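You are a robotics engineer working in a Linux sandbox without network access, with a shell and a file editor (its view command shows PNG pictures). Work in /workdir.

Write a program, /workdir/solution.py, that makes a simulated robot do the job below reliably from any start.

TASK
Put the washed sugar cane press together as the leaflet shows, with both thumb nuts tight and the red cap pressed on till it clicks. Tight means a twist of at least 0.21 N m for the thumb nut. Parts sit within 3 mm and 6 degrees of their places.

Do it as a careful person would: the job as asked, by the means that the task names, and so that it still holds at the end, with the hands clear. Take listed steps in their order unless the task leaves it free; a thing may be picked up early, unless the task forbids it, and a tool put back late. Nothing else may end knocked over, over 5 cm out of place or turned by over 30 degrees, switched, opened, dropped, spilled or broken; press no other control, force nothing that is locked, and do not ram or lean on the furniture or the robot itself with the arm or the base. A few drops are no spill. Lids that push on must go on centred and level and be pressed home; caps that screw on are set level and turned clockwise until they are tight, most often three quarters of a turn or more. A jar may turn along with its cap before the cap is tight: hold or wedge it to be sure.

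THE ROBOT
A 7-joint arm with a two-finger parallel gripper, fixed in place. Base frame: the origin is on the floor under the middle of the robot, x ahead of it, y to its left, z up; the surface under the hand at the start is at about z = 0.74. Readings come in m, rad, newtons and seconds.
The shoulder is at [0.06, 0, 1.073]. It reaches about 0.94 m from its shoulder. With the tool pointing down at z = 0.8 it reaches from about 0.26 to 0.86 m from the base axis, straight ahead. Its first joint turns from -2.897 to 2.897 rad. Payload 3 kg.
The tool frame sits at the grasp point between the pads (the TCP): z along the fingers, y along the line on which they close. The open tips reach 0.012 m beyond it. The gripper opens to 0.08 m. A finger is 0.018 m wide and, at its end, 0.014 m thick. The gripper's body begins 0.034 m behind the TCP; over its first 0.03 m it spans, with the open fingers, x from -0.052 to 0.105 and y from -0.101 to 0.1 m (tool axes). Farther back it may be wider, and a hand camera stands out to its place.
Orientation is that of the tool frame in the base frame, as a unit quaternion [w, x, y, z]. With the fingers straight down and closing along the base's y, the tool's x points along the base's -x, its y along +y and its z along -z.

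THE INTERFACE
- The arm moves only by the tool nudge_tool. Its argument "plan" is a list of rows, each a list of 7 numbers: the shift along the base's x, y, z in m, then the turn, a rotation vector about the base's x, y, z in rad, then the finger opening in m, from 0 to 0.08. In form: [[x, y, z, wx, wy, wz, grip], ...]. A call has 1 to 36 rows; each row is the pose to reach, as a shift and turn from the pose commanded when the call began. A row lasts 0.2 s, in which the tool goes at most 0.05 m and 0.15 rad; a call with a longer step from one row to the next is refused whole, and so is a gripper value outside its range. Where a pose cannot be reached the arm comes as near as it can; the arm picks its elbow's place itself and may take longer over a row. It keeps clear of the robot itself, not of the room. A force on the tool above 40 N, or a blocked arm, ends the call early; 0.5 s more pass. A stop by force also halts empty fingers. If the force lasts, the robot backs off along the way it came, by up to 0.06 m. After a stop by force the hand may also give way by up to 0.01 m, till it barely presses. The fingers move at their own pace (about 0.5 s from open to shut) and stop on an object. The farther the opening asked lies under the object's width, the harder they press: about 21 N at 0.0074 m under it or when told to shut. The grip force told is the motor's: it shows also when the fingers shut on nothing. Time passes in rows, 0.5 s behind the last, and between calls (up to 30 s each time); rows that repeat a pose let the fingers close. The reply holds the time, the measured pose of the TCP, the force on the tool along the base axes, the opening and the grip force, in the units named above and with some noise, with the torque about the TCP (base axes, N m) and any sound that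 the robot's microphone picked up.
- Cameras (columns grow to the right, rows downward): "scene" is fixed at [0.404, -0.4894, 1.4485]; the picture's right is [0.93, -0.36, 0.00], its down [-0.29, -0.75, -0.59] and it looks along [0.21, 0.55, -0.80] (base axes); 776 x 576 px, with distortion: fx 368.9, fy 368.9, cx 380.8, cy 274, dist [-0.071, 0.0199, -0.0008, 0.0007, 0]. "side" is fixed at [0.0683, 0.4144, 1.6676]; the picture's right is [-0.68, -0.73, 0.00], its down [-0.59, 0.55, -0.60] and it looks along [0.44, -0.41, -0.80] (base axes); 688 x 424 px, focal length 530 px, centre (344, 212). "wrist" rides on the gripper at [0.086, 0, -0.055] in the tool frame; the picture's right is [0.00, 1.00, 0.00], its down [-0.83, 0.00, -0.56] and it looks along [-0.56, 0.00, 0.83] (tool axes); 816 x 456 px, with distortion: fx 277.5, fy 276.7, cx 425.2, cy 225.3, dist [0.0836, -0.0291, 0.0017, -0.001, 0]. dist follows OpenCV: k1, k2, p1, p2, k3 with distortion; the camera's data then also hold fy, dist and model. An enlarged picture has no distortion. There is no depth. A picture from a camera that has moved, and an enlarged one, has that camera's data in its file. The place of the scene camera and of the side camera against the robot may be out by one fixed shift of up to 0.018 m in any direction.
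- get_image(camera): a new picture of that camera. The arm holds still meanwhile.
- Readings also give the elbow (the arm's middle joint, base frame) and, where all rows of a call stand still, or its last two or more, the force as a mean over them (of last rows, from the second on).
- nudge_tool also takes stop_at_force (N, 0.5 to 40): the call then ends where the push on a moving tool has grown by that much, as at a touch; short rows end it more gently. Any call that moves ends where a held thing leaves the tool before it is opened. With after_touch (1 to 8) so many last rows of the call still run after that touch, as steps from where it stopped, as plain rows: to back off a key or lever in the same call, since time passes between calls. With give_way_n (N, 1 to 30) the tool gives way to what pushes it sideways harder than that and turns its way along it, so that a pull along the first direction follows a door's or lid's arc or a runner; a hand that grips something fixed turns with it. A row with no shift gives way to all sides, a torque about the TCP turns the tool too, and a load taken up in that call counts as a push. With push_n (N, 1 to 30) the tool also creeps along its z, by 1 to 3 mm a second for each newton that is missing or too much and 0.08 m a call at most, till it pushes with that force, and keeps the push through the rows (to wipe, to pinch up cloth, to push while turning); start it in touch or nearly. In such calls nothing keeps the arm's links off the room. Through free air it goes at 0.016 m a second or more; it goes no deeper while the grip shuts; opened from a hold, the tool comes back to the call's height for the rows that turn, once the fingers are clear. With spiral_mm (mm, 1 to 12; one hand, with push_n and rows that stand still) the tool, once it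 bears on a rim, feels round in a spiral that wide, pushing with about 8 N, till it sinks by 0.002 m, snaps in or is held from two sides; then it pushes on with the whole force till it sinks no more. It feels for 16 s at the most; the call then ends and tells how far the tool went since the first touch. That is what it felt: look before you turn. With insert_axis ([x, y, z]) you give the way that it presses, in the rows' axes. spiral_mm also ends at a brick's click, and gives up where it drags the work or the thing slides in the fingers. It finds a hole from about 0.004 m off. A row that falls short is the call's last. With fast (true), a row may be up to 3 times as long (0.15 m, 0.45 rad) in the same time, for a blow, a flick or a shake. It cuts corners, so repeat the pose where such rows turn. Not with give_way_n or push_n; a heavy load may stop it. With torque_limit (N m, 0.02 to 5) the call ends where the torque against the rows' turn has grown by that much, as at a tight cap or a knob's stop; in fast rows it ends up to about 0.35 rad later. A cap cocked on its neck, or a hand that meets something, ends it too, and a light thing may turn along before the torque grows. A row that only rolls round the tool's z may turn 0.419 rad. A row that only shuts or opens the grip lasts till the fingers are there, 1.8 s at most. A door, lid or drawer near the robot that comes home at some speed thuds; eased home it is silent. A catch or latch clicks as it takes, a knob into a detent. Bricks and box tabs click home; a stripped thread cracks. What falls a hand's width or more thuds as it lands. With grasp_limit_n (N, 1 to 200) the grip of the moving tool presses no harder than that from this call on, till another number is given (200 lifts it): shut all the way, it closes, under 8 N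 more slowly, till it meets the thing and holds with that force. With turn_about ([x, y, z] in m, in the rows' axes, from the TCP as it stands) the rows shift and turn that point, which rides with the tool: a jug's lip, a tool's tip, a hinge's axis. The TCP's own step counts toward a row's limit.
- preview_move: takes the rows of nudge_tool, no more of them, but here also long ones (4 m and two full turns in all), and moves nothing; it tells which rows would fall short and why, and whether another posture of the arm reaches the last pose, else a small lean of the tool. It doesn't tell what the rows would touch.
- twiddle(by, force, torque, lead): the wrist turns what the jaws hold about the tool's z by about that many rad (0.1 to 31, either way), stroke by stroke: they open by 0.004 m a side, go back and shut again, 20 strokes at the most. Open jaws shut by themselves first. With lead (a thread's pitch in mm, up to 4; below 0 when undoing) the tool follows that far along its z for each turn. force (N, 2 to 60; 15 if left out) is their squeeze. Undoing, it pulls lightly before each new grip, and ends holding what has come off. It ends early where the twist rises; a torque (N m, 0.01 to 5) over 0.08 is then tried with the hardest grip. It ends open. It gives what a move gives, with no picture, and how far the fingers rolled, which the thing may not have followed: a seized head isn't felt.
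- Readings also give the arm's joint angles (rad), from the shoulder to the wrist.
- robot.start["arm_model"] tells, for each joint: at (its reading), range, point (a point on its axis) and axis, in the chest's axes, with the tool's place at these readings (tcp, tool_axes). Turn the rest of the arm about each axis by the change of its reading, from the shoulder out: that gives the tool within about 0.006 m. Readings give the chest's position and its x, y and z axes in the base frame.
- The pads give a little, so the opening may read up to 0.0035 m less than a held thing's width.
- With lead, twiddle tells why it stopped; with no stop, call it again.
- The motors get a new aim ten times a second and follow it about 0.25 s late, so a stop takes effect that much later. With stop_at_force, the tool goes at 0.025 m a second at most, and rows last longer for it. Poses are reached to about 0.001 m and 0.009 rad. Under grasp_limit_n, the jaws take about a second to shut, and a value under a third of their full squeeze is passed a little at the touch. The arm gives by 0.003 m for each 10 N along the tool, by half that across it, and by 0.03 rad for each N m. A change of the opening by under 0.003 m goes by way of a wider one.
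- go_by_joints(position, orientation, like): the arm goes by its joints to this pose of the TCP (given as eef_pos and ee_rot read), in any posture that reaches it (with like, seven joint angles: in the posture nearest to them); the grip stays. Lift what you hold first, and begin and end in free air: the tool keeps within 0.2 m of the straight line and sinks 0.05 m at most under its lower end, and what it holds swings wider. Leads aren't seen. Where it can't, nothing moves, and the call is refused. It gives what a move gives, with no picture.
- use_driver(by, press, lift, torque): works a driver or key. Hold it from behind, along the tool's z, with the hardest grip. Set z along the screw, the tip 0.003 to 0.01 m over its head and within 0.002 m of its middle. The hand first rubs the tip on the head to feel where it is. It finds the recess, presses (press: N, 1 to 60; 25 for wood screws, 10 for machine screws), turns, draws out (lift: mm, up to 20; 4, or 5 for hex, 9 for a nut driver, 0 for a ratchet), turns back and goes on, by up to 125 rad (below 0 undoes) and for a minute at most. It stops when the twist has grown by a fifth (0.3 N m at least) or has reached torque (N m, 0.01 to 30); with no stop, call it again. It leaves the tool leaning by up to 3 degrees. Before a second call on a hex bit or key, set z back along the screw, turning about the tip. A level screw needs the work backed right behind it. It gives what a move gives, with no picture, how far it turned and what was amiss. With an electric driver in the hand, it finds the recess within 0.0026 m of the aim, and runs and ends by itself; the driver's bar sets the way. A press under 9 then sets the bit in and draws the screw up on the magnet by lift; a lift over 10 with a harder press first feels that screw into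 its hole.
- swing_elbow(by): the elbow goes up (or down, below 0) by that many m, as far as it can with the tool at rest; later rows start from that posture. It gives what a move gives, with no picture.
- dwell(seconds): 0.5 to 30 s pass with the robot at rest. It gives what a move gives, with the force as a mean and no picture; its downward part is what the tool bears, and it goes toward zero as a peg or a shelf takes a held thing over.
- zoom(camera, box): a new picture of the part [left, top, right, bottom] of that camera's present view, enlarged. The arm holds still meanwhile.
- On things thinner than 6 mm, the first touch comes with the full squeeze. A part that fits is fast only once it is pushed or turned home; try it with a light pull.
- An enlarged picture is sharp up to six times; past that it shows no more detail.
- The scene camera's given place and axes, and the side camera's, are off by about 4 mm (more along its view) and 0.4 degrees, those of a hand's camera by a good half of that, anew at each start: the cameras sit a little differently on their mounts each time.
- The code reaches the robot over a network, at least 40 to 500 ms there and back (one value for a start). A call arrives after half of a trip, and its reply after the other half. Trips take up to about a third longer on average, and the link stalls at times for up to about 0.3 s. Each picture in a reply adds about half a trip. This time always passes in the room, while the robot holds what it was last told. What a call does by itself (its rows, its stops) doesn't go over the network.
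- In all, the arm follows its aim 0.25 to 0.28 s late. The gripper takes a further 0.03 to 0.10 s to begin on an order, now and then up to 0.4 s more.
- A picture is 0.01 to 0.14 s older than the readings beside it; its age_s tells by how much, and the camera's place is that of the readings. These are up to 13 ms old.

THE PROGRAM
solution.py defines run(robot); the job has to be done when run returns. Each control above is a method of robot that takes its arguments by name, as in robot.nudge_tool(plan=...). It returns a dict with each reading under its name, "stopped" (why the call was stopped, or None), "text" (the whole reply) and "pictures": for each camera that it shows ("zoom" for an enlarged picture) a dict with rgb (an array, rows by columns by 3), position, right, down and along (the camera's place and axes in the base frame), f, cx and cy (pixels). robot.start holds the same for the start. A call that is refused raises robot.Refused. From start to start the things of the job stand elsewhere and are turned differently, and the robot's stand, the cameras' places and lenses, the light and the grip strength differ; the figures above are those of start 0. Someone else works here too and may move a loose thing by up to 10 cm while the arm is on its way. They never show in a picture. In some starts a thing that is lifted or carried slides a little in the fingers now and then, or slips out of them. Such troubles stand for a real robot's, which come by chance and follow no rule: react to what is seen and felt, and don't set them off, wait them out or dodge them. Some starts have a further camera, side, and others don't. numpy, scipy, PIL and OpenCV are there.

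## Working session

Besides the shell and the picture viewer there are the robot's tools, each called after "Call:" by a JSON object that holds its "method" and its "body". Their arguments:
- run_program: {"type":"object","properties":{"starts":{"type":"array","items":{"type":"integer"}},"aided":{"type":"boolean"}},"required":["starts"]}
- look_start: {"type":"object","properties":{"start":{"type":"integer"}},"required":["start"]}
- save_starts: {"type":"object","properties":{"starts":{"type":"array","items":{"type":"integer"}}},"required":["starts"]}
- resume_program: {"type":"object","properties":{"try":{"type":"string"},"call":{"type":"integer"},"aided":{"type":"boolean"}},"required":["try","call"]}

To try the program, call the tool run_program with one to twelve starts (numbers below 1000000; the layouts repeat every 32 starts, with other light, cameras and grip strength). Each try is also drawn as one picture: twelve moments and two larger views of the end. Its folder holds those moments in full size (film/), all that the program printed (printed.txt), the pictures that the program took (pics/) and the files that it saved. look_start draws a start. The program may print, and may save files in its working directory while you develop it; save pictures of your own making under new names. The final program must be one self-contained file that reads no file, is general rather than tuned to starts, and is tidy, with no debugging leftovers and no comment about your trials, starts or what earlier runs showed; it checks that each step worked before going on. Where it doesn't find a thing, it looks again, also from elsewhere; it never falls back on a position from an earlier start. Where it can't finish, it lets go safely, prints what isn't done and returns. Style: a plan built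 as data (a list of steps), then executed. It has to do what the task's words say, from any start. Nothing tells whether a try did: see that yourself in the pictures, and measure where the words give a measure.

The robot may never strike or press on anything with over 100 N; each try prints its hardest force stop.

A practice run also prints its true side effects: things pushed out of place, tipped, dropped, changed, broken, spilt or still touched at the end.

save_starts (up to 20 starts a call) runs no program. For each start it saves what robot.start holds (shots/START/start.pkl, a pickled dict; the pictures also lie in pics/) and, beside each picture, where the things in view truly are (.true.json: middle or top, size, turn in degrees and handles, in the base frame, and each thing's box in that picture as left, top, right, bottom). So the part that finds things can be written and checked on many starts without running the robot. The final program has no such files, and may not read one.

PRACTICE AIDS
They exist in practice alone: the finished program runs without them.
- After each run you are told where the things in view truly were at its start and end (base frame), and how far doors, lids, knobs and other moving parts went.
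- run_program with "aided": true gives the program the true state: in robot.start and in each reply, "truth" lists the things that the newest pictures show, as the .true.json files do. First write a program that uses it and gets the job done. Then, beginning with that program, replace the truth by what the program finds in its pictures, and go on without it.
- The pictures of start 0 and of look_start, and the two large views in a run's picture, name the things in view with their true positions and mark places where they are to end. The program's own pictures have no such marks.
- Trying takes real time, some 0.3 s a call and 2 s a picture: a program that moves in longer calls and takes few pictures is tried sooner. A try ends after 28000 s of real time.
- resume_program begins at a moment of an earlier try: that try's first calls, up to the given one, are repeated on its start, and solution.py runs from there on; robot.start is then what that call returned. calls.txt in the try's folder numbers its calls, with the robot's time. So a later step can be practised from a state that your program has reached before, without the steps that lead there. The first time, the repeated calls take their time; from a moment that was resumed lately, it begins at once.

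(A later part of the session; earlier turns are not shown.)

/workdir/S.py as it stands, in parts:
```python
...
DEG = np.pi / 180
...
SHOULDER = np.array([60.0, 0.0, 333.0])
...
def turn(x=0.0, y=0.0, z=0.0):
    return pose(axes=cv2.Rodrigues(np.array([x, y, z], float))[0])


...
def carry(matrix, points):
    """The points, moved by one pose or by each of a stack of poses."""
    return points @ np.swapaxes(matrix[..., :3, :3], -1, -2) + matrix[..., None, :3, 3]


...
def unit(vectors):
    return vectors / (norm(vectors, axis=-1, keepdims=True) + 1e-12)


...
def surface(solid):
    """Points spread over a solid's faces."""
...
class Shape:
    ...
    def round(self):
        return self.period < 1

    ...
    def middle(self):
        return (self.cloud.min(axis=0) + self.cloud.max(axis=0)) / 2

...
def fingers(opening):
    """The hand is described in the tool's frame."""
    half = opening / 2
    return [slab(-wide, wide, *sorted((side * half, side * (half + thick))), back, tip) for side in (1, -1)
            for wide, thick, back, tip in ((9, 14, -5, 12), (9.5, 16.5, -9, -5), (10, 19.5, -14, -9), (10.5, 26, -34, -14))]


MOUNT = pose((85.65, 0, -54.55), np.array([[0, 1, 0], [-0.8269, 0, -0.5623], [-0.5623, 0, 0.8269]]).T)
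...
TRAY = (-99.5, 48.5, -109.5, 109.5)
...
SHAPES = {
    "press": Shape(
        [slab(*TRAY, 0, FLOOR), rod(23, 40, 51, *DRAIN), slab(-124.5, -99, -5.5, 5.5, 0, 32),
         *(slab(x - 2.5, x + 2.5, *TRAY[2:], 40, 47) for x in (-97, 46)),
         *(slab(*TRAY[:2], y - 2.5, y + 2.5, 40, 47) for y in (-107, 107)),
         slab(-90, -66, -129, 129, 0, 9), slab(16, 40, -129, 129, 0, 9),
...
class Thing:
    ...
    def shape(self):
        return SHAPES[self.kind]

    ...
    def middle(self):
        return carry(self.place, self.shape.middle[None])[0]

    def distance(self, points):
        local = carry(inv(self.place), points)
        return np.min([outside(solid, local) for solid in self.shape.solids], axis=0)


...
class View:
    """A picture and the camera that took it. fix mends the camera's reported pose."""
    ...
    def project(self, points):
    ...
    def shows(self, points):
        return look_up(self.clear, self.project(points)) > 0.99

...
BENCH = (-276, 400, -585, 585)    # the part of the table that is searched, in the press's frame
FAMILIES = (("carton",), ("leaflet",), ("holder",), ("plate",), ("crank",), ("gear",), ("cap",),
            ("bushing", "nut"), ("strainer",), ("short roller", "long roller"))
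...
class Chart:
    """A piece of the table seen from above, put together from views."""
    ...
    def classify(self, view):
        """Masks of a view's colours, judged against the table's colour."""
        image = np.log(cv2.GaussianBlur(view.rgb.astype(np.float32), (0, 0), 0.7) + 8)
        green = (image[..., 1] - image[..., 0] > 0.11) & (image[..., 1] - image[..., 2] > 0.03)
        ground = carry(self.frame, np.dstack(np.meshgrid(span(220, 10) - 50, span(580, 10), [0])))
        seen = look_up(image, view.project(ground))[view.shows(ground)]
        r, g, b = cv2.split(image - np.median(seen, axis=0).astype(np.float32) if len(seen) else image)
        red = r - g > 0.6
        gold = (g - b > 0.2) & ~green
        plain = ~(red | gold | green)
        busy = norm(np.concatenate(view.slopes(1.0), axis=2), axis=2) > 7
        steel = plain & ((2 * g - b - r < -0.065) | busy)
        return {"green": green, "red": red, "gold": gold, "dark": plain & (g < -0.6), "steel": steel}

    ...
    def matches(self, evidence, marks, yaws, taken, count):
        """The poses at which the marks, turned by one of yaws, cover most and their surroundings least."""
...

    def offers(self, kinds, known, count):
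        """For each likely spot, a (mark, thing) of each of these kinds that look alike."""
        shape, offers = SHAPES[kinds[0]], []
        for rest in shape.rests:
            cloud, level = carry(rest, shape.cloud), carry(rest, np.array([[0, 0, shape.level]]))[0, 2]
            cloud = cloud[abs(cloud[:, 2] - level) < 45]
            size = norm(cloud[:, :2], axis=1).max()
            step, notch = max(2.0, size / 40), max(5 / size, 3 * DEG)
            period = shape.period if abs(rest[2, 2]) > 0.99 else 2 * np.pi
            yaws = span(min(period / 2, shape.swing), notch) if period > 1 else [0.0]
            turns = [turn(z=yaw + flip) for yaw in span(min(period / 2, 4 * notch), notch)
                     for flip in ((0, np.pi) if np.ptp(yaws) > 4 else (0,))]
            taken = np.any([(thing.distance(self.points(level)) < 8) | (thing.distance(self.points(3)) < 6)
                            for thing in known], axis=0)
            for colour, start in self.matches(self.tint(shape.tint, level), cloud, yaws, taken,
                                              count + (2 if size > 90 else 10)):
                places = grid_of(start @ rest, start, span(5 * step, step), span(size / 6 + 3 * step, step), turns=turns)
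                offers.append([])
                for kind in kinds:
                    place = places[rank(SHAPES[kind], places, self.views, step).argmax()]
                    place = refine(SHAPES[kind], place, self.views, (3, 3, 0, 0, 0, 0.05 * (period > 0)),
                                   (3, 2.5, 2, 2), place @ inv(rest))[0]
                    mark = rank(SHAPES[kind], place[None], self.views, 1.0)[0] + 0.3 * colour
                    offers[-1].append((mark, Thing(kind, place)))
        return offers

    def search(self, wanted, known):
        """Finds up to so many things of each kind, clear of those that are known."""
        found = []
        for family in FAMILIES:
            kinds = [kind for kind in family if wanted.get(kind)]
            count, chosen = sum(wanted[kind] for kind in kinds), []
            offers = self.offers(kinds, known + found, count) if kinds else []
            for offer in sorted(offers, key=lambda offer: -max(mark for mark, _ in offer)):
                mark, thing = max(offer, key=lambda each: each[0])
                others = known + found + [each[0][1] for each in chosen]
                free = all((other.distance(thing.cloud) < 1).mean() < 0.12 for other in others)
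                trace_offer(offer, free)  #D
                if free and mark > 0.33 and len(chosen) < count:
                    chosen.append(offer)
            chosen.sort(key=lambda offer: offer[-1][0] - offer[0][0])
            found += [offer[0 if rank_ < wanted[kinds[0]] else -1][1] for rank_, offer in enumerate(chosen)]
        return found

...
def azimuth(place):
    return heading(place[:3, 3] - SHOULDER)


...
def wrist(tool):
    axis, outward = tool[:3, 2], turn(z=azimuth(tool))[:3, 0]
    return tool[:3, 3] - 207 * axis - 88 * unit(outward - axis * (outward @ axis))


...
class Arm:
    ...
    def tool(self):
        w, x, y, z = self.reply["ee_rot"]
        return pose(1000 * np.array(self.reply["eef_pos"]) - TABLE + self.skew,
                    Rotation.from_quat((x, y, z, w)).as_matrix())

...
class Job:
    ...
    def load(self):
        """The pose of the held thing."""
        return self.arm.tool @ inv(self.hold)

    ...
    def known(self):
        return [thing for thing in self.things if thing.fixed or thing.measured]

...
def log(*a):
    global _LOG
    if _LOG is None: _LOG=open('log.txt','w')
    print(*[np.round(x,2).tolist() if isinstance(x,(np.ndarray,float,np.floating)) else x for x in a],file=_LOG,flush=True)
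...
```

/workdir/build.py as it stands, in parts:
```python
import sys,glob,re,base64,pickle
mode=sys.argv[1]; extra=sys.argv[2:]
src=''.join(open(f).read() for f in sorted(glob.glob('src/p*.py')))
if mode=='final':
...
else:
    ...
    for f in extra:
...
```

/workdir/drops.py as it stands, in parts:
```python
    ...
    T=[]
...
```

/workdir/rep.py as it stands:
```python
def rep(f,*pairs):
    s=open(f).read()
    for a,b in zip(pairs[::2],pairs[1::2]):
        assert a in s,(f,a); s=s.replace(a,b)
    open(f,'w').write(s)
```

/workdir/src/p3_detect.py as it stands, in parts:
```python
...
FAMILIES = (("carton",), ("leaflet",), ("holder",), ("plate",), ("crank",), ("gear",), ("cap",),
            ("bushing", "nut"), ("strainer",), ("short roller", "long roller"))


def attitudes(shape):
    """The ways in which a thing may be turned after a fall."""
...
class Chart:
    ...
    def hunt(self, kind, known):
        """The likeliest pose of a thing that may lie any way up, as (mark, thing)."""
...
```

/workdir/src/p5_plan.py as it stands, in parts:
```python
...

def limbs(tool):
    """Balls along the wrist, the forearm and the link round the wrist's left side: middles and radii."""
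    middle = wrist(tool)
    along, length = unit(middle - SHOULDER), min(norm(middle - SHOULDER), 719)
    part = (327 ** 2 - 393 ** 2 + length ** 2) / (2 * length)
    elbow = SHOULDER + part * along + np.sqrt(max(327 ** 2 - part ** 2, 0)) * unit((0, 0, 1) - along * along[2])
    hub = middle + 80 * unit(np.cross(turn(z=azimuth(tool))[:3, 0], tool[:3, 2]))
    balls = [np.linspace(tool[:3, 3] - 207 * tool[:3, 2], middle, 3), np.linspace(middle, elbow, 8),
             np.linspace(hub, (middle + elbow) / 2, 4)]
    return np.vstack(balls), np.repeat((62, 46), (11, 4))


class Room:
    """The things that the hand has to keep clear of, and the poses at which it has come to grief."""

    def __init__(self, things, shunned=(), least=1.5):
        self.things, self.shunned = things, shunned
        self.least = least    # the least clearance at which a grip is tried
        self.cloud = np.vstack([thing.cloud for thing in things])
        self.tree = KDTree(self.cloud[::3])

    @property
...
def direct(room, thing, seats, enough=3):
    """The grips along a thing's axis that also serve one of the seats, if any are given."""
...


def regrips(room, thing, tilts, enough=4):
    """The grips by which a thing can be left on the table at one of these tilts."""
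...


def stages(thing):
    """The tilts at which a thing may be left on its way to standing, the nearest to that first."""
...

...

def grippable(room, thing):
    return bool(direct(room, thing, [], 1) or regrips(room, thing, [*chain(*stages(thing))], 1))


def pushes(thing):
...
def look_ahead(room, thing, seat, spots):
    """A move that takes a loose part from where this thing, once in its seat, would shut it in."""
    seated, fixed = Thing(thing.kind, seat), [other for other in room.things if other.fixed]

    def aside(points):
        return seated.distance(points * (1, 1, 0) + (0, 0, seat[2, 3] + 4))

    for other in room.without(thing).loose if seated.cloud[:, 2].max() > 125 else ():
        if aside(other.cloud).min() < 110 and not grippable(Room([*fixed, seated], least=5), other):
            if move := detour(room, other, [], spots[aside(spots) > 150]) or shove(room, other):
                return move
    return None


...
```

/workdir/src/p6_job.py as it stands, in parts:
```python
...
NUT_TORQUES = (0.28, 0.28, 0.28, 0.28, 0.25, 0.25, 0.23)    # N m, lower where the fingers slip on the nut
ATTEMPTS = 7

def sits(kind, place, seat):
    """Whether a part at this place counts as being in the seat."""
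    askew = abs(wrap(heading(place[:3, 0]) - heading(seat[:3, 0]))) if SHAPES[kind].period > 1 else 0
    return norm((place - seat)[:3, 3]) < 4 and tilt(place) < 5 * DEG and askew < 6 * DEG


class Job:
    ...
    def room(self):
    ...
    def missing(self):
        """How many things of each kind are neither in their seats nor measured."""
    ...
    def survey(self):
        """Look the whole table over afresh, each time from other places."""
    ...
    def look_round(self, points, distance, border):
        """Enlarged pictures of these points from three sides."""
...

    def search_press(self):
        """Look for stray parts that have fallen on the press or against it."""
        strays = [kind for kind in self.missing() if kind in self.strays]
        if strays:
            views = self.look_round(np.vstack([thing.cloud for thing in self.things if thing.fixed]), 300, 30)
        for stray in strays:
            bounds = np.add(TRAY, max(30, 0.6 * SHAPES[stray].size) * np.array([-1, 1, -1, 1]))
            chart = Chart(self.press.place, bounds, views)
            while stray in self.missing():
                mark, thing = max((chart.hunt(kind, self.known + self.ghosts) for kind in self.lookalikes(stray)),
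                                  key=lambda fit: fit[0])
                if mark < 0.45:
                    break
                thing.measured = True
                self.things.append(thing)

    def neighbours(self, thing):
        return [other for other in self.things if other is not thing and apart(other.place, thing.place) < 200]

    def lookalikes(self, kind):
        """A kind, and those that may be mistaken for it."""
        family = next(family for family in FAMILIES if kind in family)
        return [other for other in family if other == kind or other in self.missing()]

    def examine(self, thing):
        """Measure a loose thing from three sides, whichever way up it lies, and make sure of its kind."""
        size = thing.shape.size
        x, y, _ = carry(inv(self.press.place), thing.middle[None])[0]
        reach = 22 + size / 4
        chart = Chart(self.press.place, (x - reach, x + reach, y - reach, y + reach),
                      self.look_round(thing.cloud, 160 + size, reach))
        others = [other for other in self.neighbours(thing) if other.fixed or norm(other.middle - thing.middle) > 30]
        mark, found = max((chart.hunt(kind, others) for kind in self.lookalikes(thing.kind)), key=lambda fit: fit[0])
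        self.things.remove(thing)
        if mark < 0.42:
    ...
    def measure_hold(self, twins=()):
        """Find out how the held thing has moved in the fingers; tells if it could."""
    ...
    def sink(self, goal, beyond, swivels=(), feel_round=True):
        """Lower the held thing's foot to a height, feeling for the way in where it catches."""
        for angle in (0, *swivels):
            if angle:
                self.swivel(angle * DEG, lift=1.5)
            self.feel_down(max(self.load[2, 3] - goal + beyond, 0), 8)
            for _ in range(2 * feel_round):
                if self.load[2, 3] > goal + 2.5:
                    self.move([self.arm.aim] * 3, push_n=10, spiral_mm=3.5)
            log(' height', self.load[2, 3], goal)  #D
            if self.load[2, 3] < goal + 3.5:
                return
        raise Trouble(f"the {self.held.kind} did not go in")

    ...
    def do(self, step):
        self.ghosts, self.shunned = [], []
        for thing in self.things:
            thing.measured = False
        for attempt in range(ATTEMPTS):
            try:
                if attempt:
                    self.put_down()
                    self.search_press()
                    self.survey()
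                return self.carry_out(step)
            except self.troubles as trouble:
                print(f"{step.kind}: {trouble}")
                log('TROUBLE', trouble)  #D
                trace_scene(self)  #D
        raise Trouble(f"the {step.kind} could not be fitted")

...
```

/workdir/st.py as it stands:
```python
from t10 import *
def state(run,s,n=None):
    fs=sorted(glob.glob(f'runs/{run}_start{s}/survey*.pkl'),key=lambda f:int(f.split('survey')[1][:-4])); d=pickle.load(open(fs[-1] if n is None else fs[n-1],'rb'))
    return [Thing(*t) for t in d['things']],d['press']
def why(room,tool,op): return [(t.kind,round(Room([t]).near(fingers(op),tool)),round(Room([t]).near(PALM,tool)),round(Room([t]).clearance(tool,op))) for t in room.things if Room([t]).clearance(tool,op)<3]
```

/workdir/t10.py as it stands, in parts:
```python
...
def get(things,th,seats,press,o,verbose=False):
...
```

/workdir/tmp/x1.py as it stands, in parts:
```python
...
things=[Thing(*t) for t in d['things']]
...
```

```bash
cd /workdir && export OMP_NUM_THREADS=1 OPENBLAS_NUM_THREADS=1 && sed -n 1,30p t12.py | cut -c1-250; cat > tmp/x3.py <<'E'
import sys; sys.path.insert(0,'.')
from st import *
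import S
def mkview(d):
    v=View.__new__(View); v.__dict__.update(d['view']); v.rgb=cv2.imdecode(d['rgb'],1); v.grains={}
    v.clear=np.ones(v.rgb.shape[:2],np.float32)
    for solid in fingers(80):
        cv2.fillConvexPoly(v.clear,cv2.convexHull(v.project(carry(v.reported@inv(MOUNT),surface(solid))).astype(np.int32)),0)
    return v
crops=[]
for s,ns,at in ((28,(1,2,3),(640,-15)),(27,(1,2,3,4,5,6),(517,47))):
  for n in ns:
    d=pickle.load(open(f'runs/021_start{s}/survey{n}.pkl','rb')); views=[mkview(v) for v in d['views']]
    ch=Chart(d['press'],BENCH,views); known=[Thing(*t) for t in d['things'] if t[0] not in('nut','bushing') or t[2]]
    offers=ch.offers(['bushing','nut'],known,5)
    print(s,n,[(round(o[0][0],2),round(o[1][0],2),*o[1][1].place[:2,3].round().astype(int).tolist()) for o in sorted(offers,key=lambda o:-o[1][0])[:7]])
    p=np.array([*at,8.]); row=[]
    for v in sorted(views,key=lambda v:norm(v.eye-p))[:3]:
        x,y=v.project(p); row.append(cv2.resize(cv2.getRectSubPix(v.rgb,(60,60),(float(x),float(y))),(150,150),interpolation=cv2.INTER_CUBIC))
    crops.append(np.vstack(row))
cv2.imwrite('tmp/s.png',np.hstack(crops)[...,::-1])
E
python3 tmp/x3.py
```

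```text
from drops import *
def mkview(d):
    v=View.__new__(View); vars(v).update(d['view']); v.rgb=cv2.imdecode(d['rgb'],1); v.grains={}
    v.clear=np.ones(v.rgb.shape[:2],np.float32)
    for solid in fingers(d['gap']):
        c=v.project(carry(v.reported@inv(MOUNT),surface(solid))); cv2.fillConvexPoly(v.clear,cv2.convexHull(c.astype(np.int32)),0)
    return v
if __name__=='__main__':
    ims=[]
    for s,c in ((4,(12,-202,8)),(34,(74,-51,11)),(33,(32,-66,52)),(13,(-17,-1,61))):
        d=pickle.load(open(f'runs/016_start{s}/drops.pkl','rb')); p=carry(d['press'],np.array([c],float))[0]
        vs=[mkview(v) for v in d['views']+pickle.load(open(f'runs/016_start{s}/survey2.pkl','rb'))['views']]
        vs=[v for v in vs if v.shows(p[None])[0]][:5]
        row=[cv2.resize(cv2.getRectSubPix(v.rgb,(int(50*v.scale(p)),)*2,tuple(v.project(p).astype(float))),(220,220),interpolation=cv2.INTER_CUBIC) for v in vs]
        ims.append(np.hstack((row+[np.zeros((220,220,3),np.uint8)]*5)[:5]))
    cv2.imwrite('tmp/a.png',np.vstack(ims)[...,::-1])
28 1 [(np.float64(0.98), np.float64(0.74), 577, 450), (np.float64(0.86), np.float64(0.7), 413, 202), (np.float64(0.82), np.float64(0.7), 486, 149), (np.float64(0.42), np.float64(0.69), 607, 347), (np.float64(0.25), np.float64(0.28), 99, 426), (np.float64(0.27), np.float64(0.19), 923, 317), (np.float64(0.16), np.float64(0.18), 1086, 216)]
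28 2 [(np.float64(0.23), np.float64(0.22), 927, 320), (np.float64(0.18), np.float64(0.21), 1138, 225), (np.float64(0.17), np.float64(0.19), 1088, 208), (np.float64(0.24), np.float64(0.18), 1116, 217), (np.float64(0.19), np.float64(0.17), 995, 251), (np.float64(0.16), np.float64(0.17), 1169, 235), (np.float64(0.18), np.float64(0.16), 1153, 256)]
28 3 [(np.float64(0.45), np.float64(0.72), 642, -15), (np.float64(0.24), np.float64(0.21), 929, 319), (np.float64(0.17), np.float64(0.2), 1128, 240), (np.float64(0.18), np.float64(0.17), 1103, 226), (np.float64(0.14), np.float64(0.15), 1152, 254), (np.float64(0.19), np.float64(0.14), 1152, 226), (np.float64(0.19), np.float64(0.14), 1075, 204)]
27 1 [(np.float64(0.63), np.float64(1.01), 398, 283), (np.float64(1.03), np.float64(0.76), 720, 358), (np.float64(1.03), np.float64(0.76), 597, 158), (np.float64(0.93), np.float64(0.59), 351, 346), (np.float64(0.47), np.float64(0.53), 511, 54), (np.float64(0.21), np.float64(0.24), 711, 706), (np.float64(0.25), np.float64(0.23), 851, 386)]
27 2 [(np.float64(0.69), np.float64(1.03), 398, 283), (np.float64(1.08), np.float64(0.86), 597, 159), (np.float64(1.03), np.float64(0.84), 677, 281), (np.float64(0.95), np.float64(0.63), 351, 346), (np.float64(0.25), np.float64(0.29), 835, 579), (np.float64(0.26), np.float64(0.25), 856, 388), (np.float64(0.18), np.float64(0.22), 1013, 278)]
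27 3 [(np.float64(0.56), np.float64(0.98), 397, 283), (np.float64(0.58), np.float64(0.88), 518, 47), (np.float64(0.13), np.float64(0.24), 1051, 361), (np.float64(0.2), np.float64(0.2), 1045, 303), (np.float64(0.18), np.float64(0.19), 857, 390), (np.float64(0.17), np.float64(0.18), 1074, 344), (np.float64(0.17), np.float64(0.17), 1075, 319)]
27 4 [(np.float64(0.65), np.float64(1.02), 398, 283), (np.float64(0.51), np.float64(0.57), 514, 51), (np.float64(0.25), np.float64(0.22), 852, 386), (np.float64(0.22), np.float64(0.21), 713, 706), (np.float64(0.08), np.float64(0.18), 1053, 355), (np.float64(0.15), np.float64(0.17), 1055, 311), (np.float64(0.15), np.float64(0.16), 1028, 291)]
27 5 [(np.float64(0.7), np.float64(1.02), 398, 283), (np.float64(0.27), np.float64(0.28), 832, 581), (np.float64(0.25), np.float64(0.22), 854, 388), (np.float64(0.18), np.float64(0.21), 714, 682), (np.float64(0.21), np.float64(0.2), 1050, 297), (np.float64(0.18), np.float64(0.2), 1013, 278), (np.float64(0.13), np.float64(0.16), 1063, 349)]
27 6 [(np.float64(0.55), np.float64(0.87), 518, 48), (np.float64(0.18), np.float64(0.24), 1053, 361), (np.float64(0.15), np.float64(0.21), 1053, 312), (np.float64(0.13), np.float64(0.18), 1046, 303), (np.float64(0.19), np.float64(0.16), 1032, 295), (np.float64(0.22), np.float64(0.16), 1096, 301), (np.float64(0.19), np.float64(0.13), 854, 388)]
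```

View /workdir/tmp/s.png

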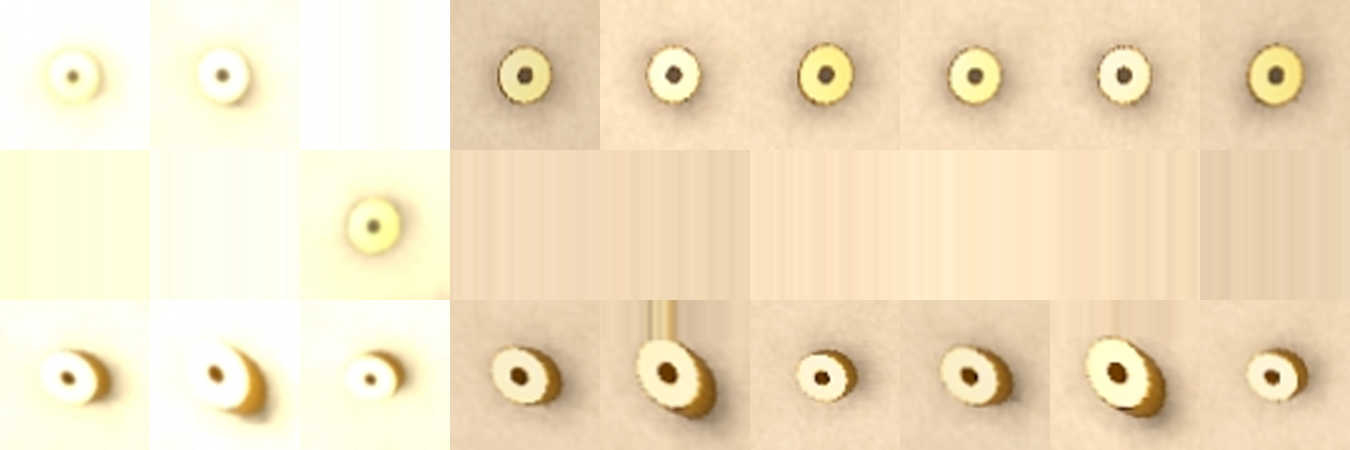

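```bash
cd /workdir && export OMP_NUM_THREADS=1 OPENBLAS_NUM_THREADS=1 && cp -r src src_bak_s8
python3 - <<'E'
from rep import rep
rep('src/p3_detect.py',
'''        return {"green": green, "red": red, "gold": gold, "dark": plain & (g < -0.6), "steel": steel}''',
'''        return {"green": green, "red": red, "gold": gold, "dark": plain & (g < -0.6), "steel": steel,
                "any": ~plain | busy}''',
'''    def offers(self, kinds, known, count):''','''    def offers(self, kinds, known, count, tint):''',
'''            for colour, start in self.matches(self.tint(shape.tint, level), cloud, yaws, taken,
                                              count + (2 if size > 90 else 10)):''',
'''            evidence = self.tint(tint, level)
            for colour, start in self.matches(evidence, cloud, yaws, taken, count + (2 if size > 90 else 10)):''',
'''        """Finds up to so many things of each kind, clear of those that are known."""
        found = []
        for family in FAMILIES:
            kinds = [kind for kind in family if wanted.get(kind)]
            count, chosen = sum(wanted[kind] for kind in kinds), []
            offers = self.offers(kinds, known + found, count) if kinds else []
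''',
'''        """Finds up to so many things of each kind, clear of the known: by colour, then those that glare hides."""
        found = []
        for tint, family in product((None, "any"), FAMILIES):
            lacking = wanted - Counter(thing.kind for thing in found)
            kinds = [kind for kind in family if lacking[kind]]
            count, chosen = sum(lacking[kind] for kind in kinds), []
            offers = self.offers(kinds, known + found, count, tint or SHAPES[kinds[0]].tint) if kinds else []
''',
'''                if free and mark > 0.33 and len(chosen) < count:''','''                if free and mark > (0.42 if tint else 0.33) and len(chosen) < count:''',
'''            found += [offer[0 if rank_ < wanted[kinds[0]] else -1][1] for rank_, offer in enumerate(chosen)]''',
'''            found += [offer[0 if index < lacking[kinds[0]] else -1][1] for index, offer in enumerate(chosen)]''')
E
python3 build.py lib; cat > t21.py <<'E'
import sys
from st import *
from t12 import mkview
import S
# marks of the colourless second pass: the true thing (left out of known) and the best false spot
for f in sys.argv[1:]:
    run,s,n=f.split('_'); d=pickle.load(open(f'runs/{run}_start{s}/survey{n}.pkl','rb')); views=[mkview(v) for v in d['views']]
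    ch=Chart(d['press'],BENCH,views); things=[Thing(*t) for t in d['things']]; out=[]
    for kind in ('nut','bushing','cap','gear','strainer','crank','plate','short roller'):
        true=[t for t in things if t.kind==kind and not t.fixed]
        offers=sorted(((o[0][0],o[0][1]) for o in ch.offers([kind],[t for t in things if t not in true],len(true),'any')),key=lambda o:-o[0])
        good=[m for m,t in offers if any(norm(t.middle-o.middle)<12 for o in true)]
        bad=[(m,t) for m,t in offers if not any(o.distance(t.cloud).min()<3 for o in true)]
        out.append('%s %d/%d %s|%s'%(kind[:5],len(good),len(true),'%.2f'%min(good) if good else '-','%.2f'%bad[0][0]+('@%d,%d'%tuple(bad[0][1].middle[:2]) if bad[0][0]>0.36 else '') if bad else '-'))
    print(f,'; '.join(out),flush=True)
E
(timeout 500 python3 t21.py 021_28_1 021_28_2 021_27_2 021_22_1 021_23_1 > tmp/o1.txt &  timeout 500 python3 t21.py 021_17_1 021_24_1 021_26_1 021_30_1 021_31_1 > tmp/o2.txt; wait); cat tmp/o1.txt tmp/o2.txt
```

```text
021_28_1 nut 1/1 0.70|0.58@481,155; bushi 4/3 0.52|0.49@635,-8; cap 1/1 0.82|0.63@640,-14; gear 3/3 0.34|0.26; strai 0/1 -|0.38@639,-6; crank 2/1 0.52|0.84@225,404; plate 1/1 1.07|-; short 2/2 0.63|0.37@1022,217
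021_28_2 nut 0/0 -|0.64@635,-10; bushi 0/0 -|0.59@639,-11; cap 1/1 0.90|0.64@638,-9; gear 3/3 0.36|0.25; strai 0/0 -|0.38@644,-12; crank 2/1 0.47|0.60@680,-190; plate 0/0 -|0.31; short 0/0 -|0.37@1025,215
021_27_2 nut 1/1 1.05|0.90@518,48; bushi 3/3 0.89|0.78@517,49; cap 1/1 1.07|0.87@517,47; gear 3/3 0.47|0.25; strai 0/0 -|0.55@518,52; crank 2/1 0.45|0.70@189,375; plate 1/1 1.10|-; short 0/2 -|0.39@519,51
021_22_1 nut 3/2 0.41|0.36; bushi 4/3 0.31|0.33; cap 2/1 0.53|0.24; gear 3/3 0.52|0.18; strai 2/1 0.60|0.44@424,249; crank 2/1 0.49|0.57@236,208; plate 1/1 1.10|-; short 1/2 0.68|0.36
021_23_1 nut 2/2 0.56|0.49@544,57; bushi 3/3 1.03|0.30; cap 1/1 1.03|0.43@544,57; gear 3/3 0.45|0.21; strai 0/1 -|0.43@510,161; crank 2/1 0.49|0.62@232,496; plate 2/1 1.04|-; short 1/2 0.60|0.29
021_17_1 nut 2/2 1.01|0.35; bushi 4/3 0.60|0.45@538,-456; cap 1/1 1.07|0.28; gear 3/3 0.45|0.24; strai 1/1 0.80|0.55@531,-460; crank 2/1 0.56|0.61@404,478; plate 1/1 1.08|-; short 2/2 0.76|0.39@923,-573
021_24_1 nut 2/2 0.59|0.60@381,326; bushi 3/3 0.93|0.36; cap 1/1 1.06|0.55@464,136; gear 3/3 0.49|0.24; strai 1/1 0.82|0.41@772,167; crank 2/1 0.51|0.76@270,425; plate 2/1 1.06|-; short 2/2 0.69|0.40@1092,212
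021_26_1 nut 2/2 0.54|0.50@573,120; bushi 3/3 0.88|0.29; cap 1/1 1.03|0.48@576,119; gear 3/3 0.33|0.28; strai 0/1 -|0.43@721,179; crank 2/1 0.48|0.47@63,507; plate 2/1 0.97|-; short 2/2 0.58|0.34
021_30_1 nut 2/2 0.92|0.59@500,207; bushi 3/3 0.91|0.34; cap 1/1 1.02|0.55@498,207; gear 3/3 0.43|0.26; strai 0/1 -|0.40@864,-22; crank 2/1 0.43|0.70@50,522; plate 2/1 1.04|-; short 2/2 0.61|0.36
021_31_1 nut 2/2 0.94|0.48@498,150; bushi 3/3 0.93|0.27; cap 1/1 0.80|0.47@502,148; gear 3/3 0.37|0.26; strai 0/1 -|0.47@627,100; crank 2/1 0.54|0.71@176,656; plate 1/1 1.08|-; short 1/2 0.76|0.33
```

```bash
cd /workdir && export OMP_NUM_THREADS=1 OPENBLAS_NUM_THREADS=1 && cat > tmp/x4.py <<'E'
import sys; sys.path.insert(0,'.')
from st import *
from t12 import mkview
crops=[]
for s,n,at in ((23,1,(544,57)),(26,1,(573,120)),(30,1,(500,207)),(31,1,(498,150)),(24,1,(464,136)),(24,1,(381,326)),(28,1,(481,155))):
    d=pickle.load(open(f'runs/021_start{s}/survey{n}.pkl','rb')); views=[mkview(v) for v in d['views']]
    p=np.array([*at,8.]); row=[]
    print(s,[(t[0],t[1][:2,3].round().tolist()) for t in d['things'] if norm(t[1][:3,3]-p)<70])
    for v in sorted((v for v in views if v.shows(p[None])[0]),key=lambda v:norm(v.eye-p))[:2]:
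        x,y=v.project(p); row.append(cv2.resize(cv2.getRectSubPix(v.rgb,(90,90),(float(x),float(y))),(180,180),interpolation=cv2.INTER_CUBIC))
    crops.append(np.vstack(row))
cv2.imwrite('tmp/s.png',np.hstack(crops)[...,::-1])
E
python3 tmp/x4.py
```

```text
23 [('bushing', [554.0, 45.0])]
26 [('cap', [521.0, 156.0]), ('bushing', [582.0, 111.0])]
30 [('bushing', [506.0, 197.0])]
31 [('bushing', [509.0, 138.0])]
24 [('bushing', [470.0, 127.0])]
24 [('bushing', [391.0, 316.0])]
28 [('cap', [498.0, 221.0]), ('bushing', [490.0, 145.0])]
```

View /workdir/tmp/s.png

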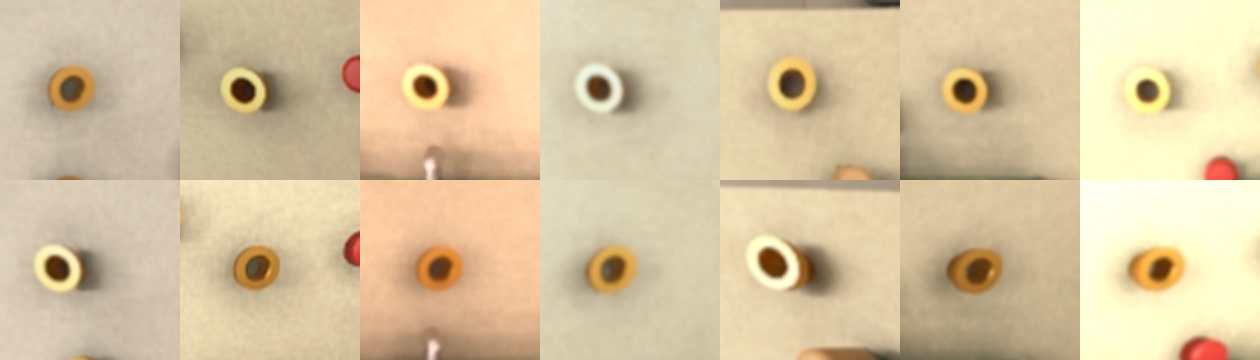

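```bash
cd /workdir && export OMP_NUM_THREADS=1 OPENBLAS_NUM_THREADS=1 && python3 - <<'E'
from rep import rep
rep('src/p3_detect.py',
'''            ("bushing", "nut"), ("strainer",), ("short roller", "long roller"))
''','''            ("bushing", "nut"), ("strainer",), ("short roller", "long roller"))
SEARCHES = [*((family, SHAPES[family[0]].tint, 0.33) for family in FAMILIES),
            (("bushing", "nut"), "any", 0.42)]    # kinds, colour and least mark; glare may bleach brass
''',
'''        """Finds up to so many things of each kind, clear of the known: by colour, then those that glare hides."""''',
'''        """Finds up to so many things of each kind, clear of those that are known."""''',
'''        for tint, family in product((None, "any"), FAMILIES):''','''        for family, tint, least in SEARCHES:''',
'''count, tint or SHAPES[kinds[0]].tint) if''','''count, tint) if''',
'''mark > (0.42 if tint else 0.33) and''','''mark > least and''')
s=open('src/p5_plan.py').read()
a=s.index('def limbs(tool):'); b=s.index('class Room:')
s=s[:a]+'''def limbs(tool):
    """Balls along the wrist, the forearm and the link on their left: middles and radii.

    These swing round the tool's axis, and the less foreseeably the less the wrist is bent.
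    """
    axis, middle = tool[:3, 2], wrist(tool)
    head = tool[:3, 3] - 207 * axis
    along, length = unit(middle - SHOULDER), min(norm(middle - SHOULDER), 719)
    part = (327 ** 2 - 393 ** 2 + length ** 2) / (2 * length)
    elbow = SHOULDER + part * along + np.sqrt(max(327 ** 2 - part ** 2, 0)) * unit((0, 0, 1) - along * along[2])
    ahead, left = unit(head - middle), unit(np.cross(head - middle, axis))
    forearm = turn(*12 * DEG * turn(z=azimuth(tool))[:3, 1])[:3, :3] @ unit(middle - elbow)
    spread = np.interp(forearm @ ahead, (-0.25, 0.25, 0.8), (150, 28, 15)) * DEG
    swings = np.arctan2(forearm @ left, max(forearm @ ahead, 0.1)) + spread * np.linspace(-1, 1, 5)[:, None]
    middles = head - 88 * (np.cos(swings) * ahead + np.sin(swings) * left)
    hubs = middles + 80 * (np.cos(swings) * left - np.sin(swings) * ahead)
    balls = [[head], *np.linspace(middles, elbow, 8), *np.linspace(hubs, (middles + elbow) / 2, 4)]
    return np.vstack(balls), np.repeat((62, 46), (41, 20))


'''+s[b:]
open('src/p5_plan.py','w').write(s)
s=open('src/p6_job.py').read()
a=s.index('    def search_press(self):'); b=s.index('    def neighbours(self, thing):')
s=s[:a]+'''    def search_press(self):
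        """The stray parts that seem to have fallen on the press or against it."""
        strays, found = [kind for kind in self.missing() if kind in self.strays], []
        if strays:
            views = self.look_round(np.vstack([thing.cloud for thing in self.things if thing.fixed]), 300, 30)
        for stray in strays:
            bounds = np.add(TRAY, max(30, 0.6 * SHAPES[stray].size) * np.array([-1, 1, -1, 1]))
            chart = Chart(self.press.place, bounds, views)
            for _ in range(self.missing()[stray]):
                mark, thing = max((chart.hunt(kind, self.known + self.ghosts + found)
                                   for kind in self.lookalikes(stray)), key=lambda fit: fit[0])
                if mark < 0.45:
                    break
                found.append(thing)
        return found

    def take_stock(self):
        """Find the loose things afresh. One that seems to be on the press counts if the table lacks it."""
        for thing in self.things:
            thing.measured &= thing.kind not in self.strays
        suspects = self.search_press()
        self.survey()
        rivals = [thing for thing in self.room.loose if any(thing.kind == each.kind for each in suspects)]
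        self.things += suspects
        for thing in rivals:
            with suppress(Trouble):
                self.examine(thing)
        for thing in suspects:
            if thing.kind in self.missing() and all(norm(other.middle - thing.middle) > 9 for other in self.known):
                thing.measured = True
            else:
                self.things.remove(thing)

'''+s[b:]
open('src/p6_job.py','w').write(s)
rep('src/p6_job.py','''                    self.search_press()
                    self.survey()
''','''                    self.take_stock()
''','ATTEMPTS = 7','ATTEMPTS = 12','and askew < 6 * DEG','and askew < 5 * DEG',
'''            log(' height', self.load[2, 3], goal)  #D
            if self.load[2, 3] < goal + 3.5:''','''            if self.load[2, 3] > goal + 3.5 and not angle:
                self.measure_hold()
            log(' height', self.load[2, 3], goal)  #D
            if self.load[2, 3] < goal + 3.5:''')
E
python3 build.py lib; python3 tmp/x1.py | head -12; cat t20.py
```

```text
crank [ 34. -13. -30.  -8.  31.  67.  24.  27.  45.  69.  93.  78.  86. 100.
 117. 132. 137. 145. 157. 169. 178. 198. 205. 214. 222. 227. 260. 265.
 271. 276. 279. 323. 325. 328. 330. 332. 385. 385. 385. 385. 385.  74.
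  28.  -8.  -1.  43.  63.  49.  49.  68.  95. 111. 113. 124. 139. 155.
 183. 191. 201. 211. 218.]
palm [('press', 10)]
[[495. 183. 224.]
 [449. 257. 236.]
 [418. 225. 230.]
 [407. 182. 222.]
 [427. 217. 334.]
 [397. 208. 332.]]
# whole-job planner on surveyed layouts: python3 t20.py run starts
from st import *
for s in sys.argv[2:]:
    th,press=state(sys.argv[1],s,1); sim([t for t in th if t.kind!='press'],press,s)
```

```bash
cd /workdir && export OMP_NUM_THREADS=1 OPENBLAS_NUM_THREADS=1 && cat t10.py | cut -c1-220; (timeout 560 python3 t20.py 021 17 21 22 23 24 26 27 28 29 30 31 45 > tmp/o1.txt 2>&1 & (timeout 280 python3 t20.py 019 16 18 19 20 25; timeout 280 python3 t20.py 018 64 65 66 68 70 72 74 75 76 78 79 ) > tmp/o2.txt 2>&1; wait); cat tmp/o1.txt tmp/o2.txt | cut -c1-330
```

```text
from t8 import *
def spots_of(press):
    x,y=np.meshgrid(np.arange(-210,170,20.),np.arange(-500,501,20.)); spots=carry(press,np.column_stack([x.ravel(),y.ravel(),0*x.ravel()]))
    r=norm((spots-SHOULDER)[:,:2],axis=1); return spots[(r>400)&(r<700)]
def seats_of(press,step): return [press@upright(*step.at,(step.phase+yaw)*DEG,step.foot) for yaw in np.arange(0,360,step.every)]
def get(things,th,seats,press,o,verbose=False):
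    for _ in range(6):
        t=time.time(); room=Room(things)
        try: w=next_move(room,th,seats,spots_of(press))
        except Trouble: o.append('%s STUCK r%d %s t%.0f'%(th.kind,norm((th.place[:3,3]-SHOULDER)[:2]),carry(inv(press),mid(th)[None])[0,:2].round(),time.time()-t)); return None
        if w.place is None: return w.grip
        l,r=posture(w.thing.place@w.grip.tool); l2,r2=posture(w.place@w.grip.tool)
        if verbose or w.grip.cost>7 or w.thing is not th or tilt(th.place)>1 or time.time()-t>5 or not w.grip.width: o.append('%s%s r%d tilt%d>%d lean%d,%d>%d,%d z%.0f c%.0f t%.0f'%('BLOCKER ' if w.thing is not th else '
        w.thing.place=come_to_rest(w.thing.shape,w.place)
    o.append('LOOP')
def sim(TT,press,name):
    things=[Thing('press',press,True)]+TT; o=[]; t0=time.time()
    for step in PLAN:
        kind=step.kind; seats=seats_of(press,step)
        th=min((t for t in things if t.kind==kind and not t.fixed),key=lambda t:(not direct(Room(things),t,seats,1),apart(t.place,press)),default=None)
        if th is None: o.append('no '+kind); continue
        g=get(things,th,seats,press,o); room=Room(things)
        if g and g.cost>5: o.append('%s tight %.1f off %d open %d'%(kind,g.cost,g.tool[1,3],g.opening-g.width))
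        th.place=room.without(th).best_place(seats,g.tool,g.width+8) if g else seats[0]; th.fixed=True
        if g:
            c=room.without(th).admits(th.place@g.tool,g.width+8)
            if c<0: o.append('seat %s %.1f'%(kind,c))
    print(name,'t%.0f'%(time.time()-t0),'; '.join(o),flush=True)
if __name__=='__main__':
  for s in map(int,sys.argv[1:]):
    d=load(glob.glob(f'runs/*_start{s}/data.pkl')[0])
    sim(true_things(d['truth']),d['press'],s)
17 t23 
21 t10 gear r671 tilt0>0 lean-13,27>-7,28 z19 c13 t1
22 t20 plate tight 6.6 off 30 open 18
23 t21 short roller r760 tilt90>90 lean-7,-6>-2,9 z48 c2 t3; short roller r685 tilt90>0 lean8,-39>-7,-49 z65 c5 t2; nut r637 tilt0>0 lean2,19>19,5 z17 c8 t3
24 t20 BLOCKER nut r616 tilt0>0 lean28,9>27,11 z27 c14 t11
26 t29 BLOCKER nut r626 tilt0>0 lean29,7>28,8 z27 c10 t10; plate tight 7.2 off -15 open 5
27 t45 SHOVE 45 bushing r452 tilt0>0 lean0,0>0,0 z34 c4 t29; short roller r821 tilt90>90 lean-13,-26>1,29 z32 c5 t1; short roller r675 tilt90>0 lean-2,-39>-2,-49 z99 c4 t1; long roller r720 tilt90>0 lean-23,-32>-5,-49 z67 c5 t1; gear tight 7.3 off 0 open 18
28 t52 no nut; cap r490 tilt0>0 lean21,-13>4,-24 z17 c6 t12
29 t48 gear r850 tilt0>0 lean-2,-29>-21,-20 z17 c5 t7; cap r596 tilt0>0 lean14,13>10,17 z17 c4 t7
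30 t9 plate r578 tilt0>0 lean14,-3>0,-14 z20 c12 t2
31 t24 BLOCKER cap r504 tilt0>0 lean-13,-42>-14,-42 z20 c15 t8
45 t57 plate r302 tilt0>0 lean-14,4>-1,14 z17 c3 t5; gear r795 tilt0>0 lean-1,-4>1,-4 z14 c2 t5; BLOCKER cap r390 tilt0>0 lean1,-9>-1,-9 z17 c5 t8
16 t9 
18 t24 bushing r532 tilt0>0 lean9,1>4,-8 z28 c5 t9
19 t12 
20 t8 gear tight 8.1 off 0 open 18
25 t12 short roller r824 tilt90>90 lean-15,-27>-5,29 z30 c7 t3; short roller r653 tilt90>0 lean7,-39>8,-49 z99 c6 t1
64 t36 short roller r804 tilt90>90 lean-20,-21>-8,28 z32 c5 t7; short roller r692 tilt90>0 lean4,-40>-3,-49 z67 c7 t5
65 t14 bushing tight 5.6 off 0 open 8
66 t21 
68 t8 
70 t8 
72 t48 gear r705 tilt0>0 lean1,4>4,-1 z20 c7 t1; crank r481 tilt0>0 lean0,0>0,0 z45 c1 t6; cap r476 tilt0>0 lean11,-22>-2,-24 z19 c6 t8
74 t10 short roller r581 tilt90>90 lean0,0>0,0 z32 c2 t2; short roller r523 tilt90>0 lean0,-39>0,-49 z99 c4 t1
75 t23 BLOCKER plate r635 tilt0>0 lean3,24>-3,24 z19 c-7 t15; short roller r543 tilt90>0 lean-25,38>5,-44 z54 c15 t1
76 t33 short roller r797 tilt0>0 lean0,-4>2,-4 z99 c1 t5; long roller r758 tilt90>90 lean-3,-9>4,-9 z48 c2 t5; long roller r407 tilt90>0 lean-14,37>11,48 z102 c5 t4
78 t10 
79 t6 short roller r740 tilt90>90 lean0,0>0,0 z32 c2 t1; short roller r549 tilt90>0 lean-26,29>7,-49 z99 c4 t0
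```

```bash
cd /workdir && export OMP_NUM_THREADS=1 OPENBLAS_NUM_THREADS=1 && python3 - <<'E'
from rep import rep
rep('src/p5_plan.py',
'''def grippable(room, thing):
    return bool(direct(room, thing, [], 1) or regrips(room, thing, [*chain(*stages(thing))], 1))
''','''def grippable(room, thing):
    """2 if a thing can be gripped along its axis, 1 if only in other ways, else 0."""
    return 2 if direct(room, thing, [], 1) else len(regrips(room, thing, [*chain(*stages(thing))], 1)[:1])
''',
'''would shut it in."""''','''would hem it in."""''',
'''        if aside(other.cloud).min() < 110 and not grippable(Room([*fixed, seated], least=5), other):
''','''        if aside(other.cloud).min() < 110 and \\
                grippable(Room([*fixed, seated], least=5), other) < max(grippable(Room(fixed, least=5), other), 1):
''')
E
python3 build.py lib; (timeout 560 python3 t20.py 021 17 21 22 23 24 26 27 28 29 30 31 45 > tmp/o1.txt 2>&1 & (timeout 280 python3 t20.py 019 16 18 19 20 25; timeout 280 python3 t20.py 018 64 65 66 68 70 72 74 75 76 78 79 ) > tmp/o2.txt 2>&1; wait); cat tmp/o1.txt tmp/o2.txt | cut -c1-330
```

```text
17 t32 long roller r810 tilt0>0 lean0,-9>0,-9 z102 c2 t6
21 t13 BLOCKER gear r671 tilt0>0 lean0,-4>0,4 z20 c7 t1
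22 t28 short roller r869 tilt0>0 lean0,-29>-4,-29 z99 c3 t8; plate tight 6.6 off 30 open 18
23 t35 short roller r760 tilt90>90 lean-7,-6>-2,9 z48 c2 t5; short roller r685 tilt90>0 lean8,-39>-7,-49 z65 c5 t4; nut r637 tilt0>0 lean2,19>19,5 z17 c8 t3
24 t22 BLOCKER nut r616 tilt0>0 lean28,9>27,11 z27 c14 t12
26 t42 BLOCKER nut r626 tilt0>0 lean29,7>28,8 z27 c10 t12; BLOCKER nut r665 tilt0>0 lean4,1>1,-4 z14 c2 t7; plate tight 7.2 off -15 open 5
27 t46 SHOVE 45 bushing r452 tilt0>0 lean0,0>0,0 z34 c4 t29; short roller r821 tilt90>90 lean-13,-26>1,29 z32 c5 t1; short roller r675 tilt90>0 lean-2,-39>-2,-49 z99 c4 t1; long roller r720 tilt90>0 lean-23,-32>-5,-49 z67 c5 t1; BLOCKER gear r619 tilt0>0 lean4,0>1,-4 z14 c2 t2
28 t83 no nut; cap r490 tilt0>0 lean21,-13>4,-24 z17 c6 t12
29 t24 BLOCKER cap r596 tilt0>0 lean0,0>0,0 z14 c2 t10; cap r535 tilt0>0 lean9,1>0,-9 z17 c3 t6
30 t10 plate r578 tilt0>0 lean14,-3>0,-14 z20 c12 t3
31 t33 BLOCKER cap r504 tilt0>0 lean-13,-42>-14,-42 z20 c15 t12
45 t97 plate r302 tilt0>0 lean-14,4>-1,14 z17 c3 t10; gear r795 tilt0>0 lean-1,-4>1,-4 z14 c2 t9; BLOCKER cap r390 tilt0>0 lean1,-9>-1,-9 z17 c5 t11
16 t8 
18 t30 bushing r532 tilt0>0 lean9,1>4,-8 z28 c5 t9
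19 t16 BLOCKER cap r374 tilt0>0 lean0,-4>1,-4 z14 c2 t8
20 t9 gear tight 8.1 off 0 open 18
25 t12 short roller r824 tilt90>90 lean-15,-27>-5,29 z30 c7 t3; short roller r653 tilt90>0 lean7,-39>8,-49 z99 c6 t1
64 t56 short roller r804 tilt90>90 lean-20,-21>-8,28 z32 c5 t11; short roller r692 tilt90>0 lean4,-40>-3,-49 z67 c7 t9; nut r435 tilt0>0 lean0,-4>0,-4 z17 c6 t5
65 t16 bushing tight 5.6 off 0 open 8
66 t24 BLOCKER crank r454 tilt0>0 lean0,0>0,0 z45 c1 t1
68 t9 
70 t8 
72 t68 BLOCKER gear r705 tilt0>0 lean0,0>0,0 z14 c4 t2; BLOCKER nut r610 tilt0>0 lean0,0>0,0 z14 c2 t11; crank r481 tilt0>0 lean0,0>0,0 z45 c1 t9; cap r476 tilt0>0 lean11,-22>-2,-24 z19 c6 t7
74 t10 short roller r581 tilt90>90 lean0,0>0,0 z32 c2 t2; short roller r523 tilt90>0 lean0,-39>0,-49 z99 c4 t0
75 t23 BLOCKER plate r635 tilt0>0 lean3,24>-3,24 z19 c-7 t14; short roller r543 tilt90>0 lean-25,38>5,-44 z54 c15 t1
76 t59 short roller r797 tilt0>0 lean0,-4>2,-4 z99 c1 t10; long roller r758 tilt90>90 lean-3,-9>4,-9 z48 c2 t9; long roller r407 tilt90>0 lean-14,37>11,48 z102 c5 t8
```

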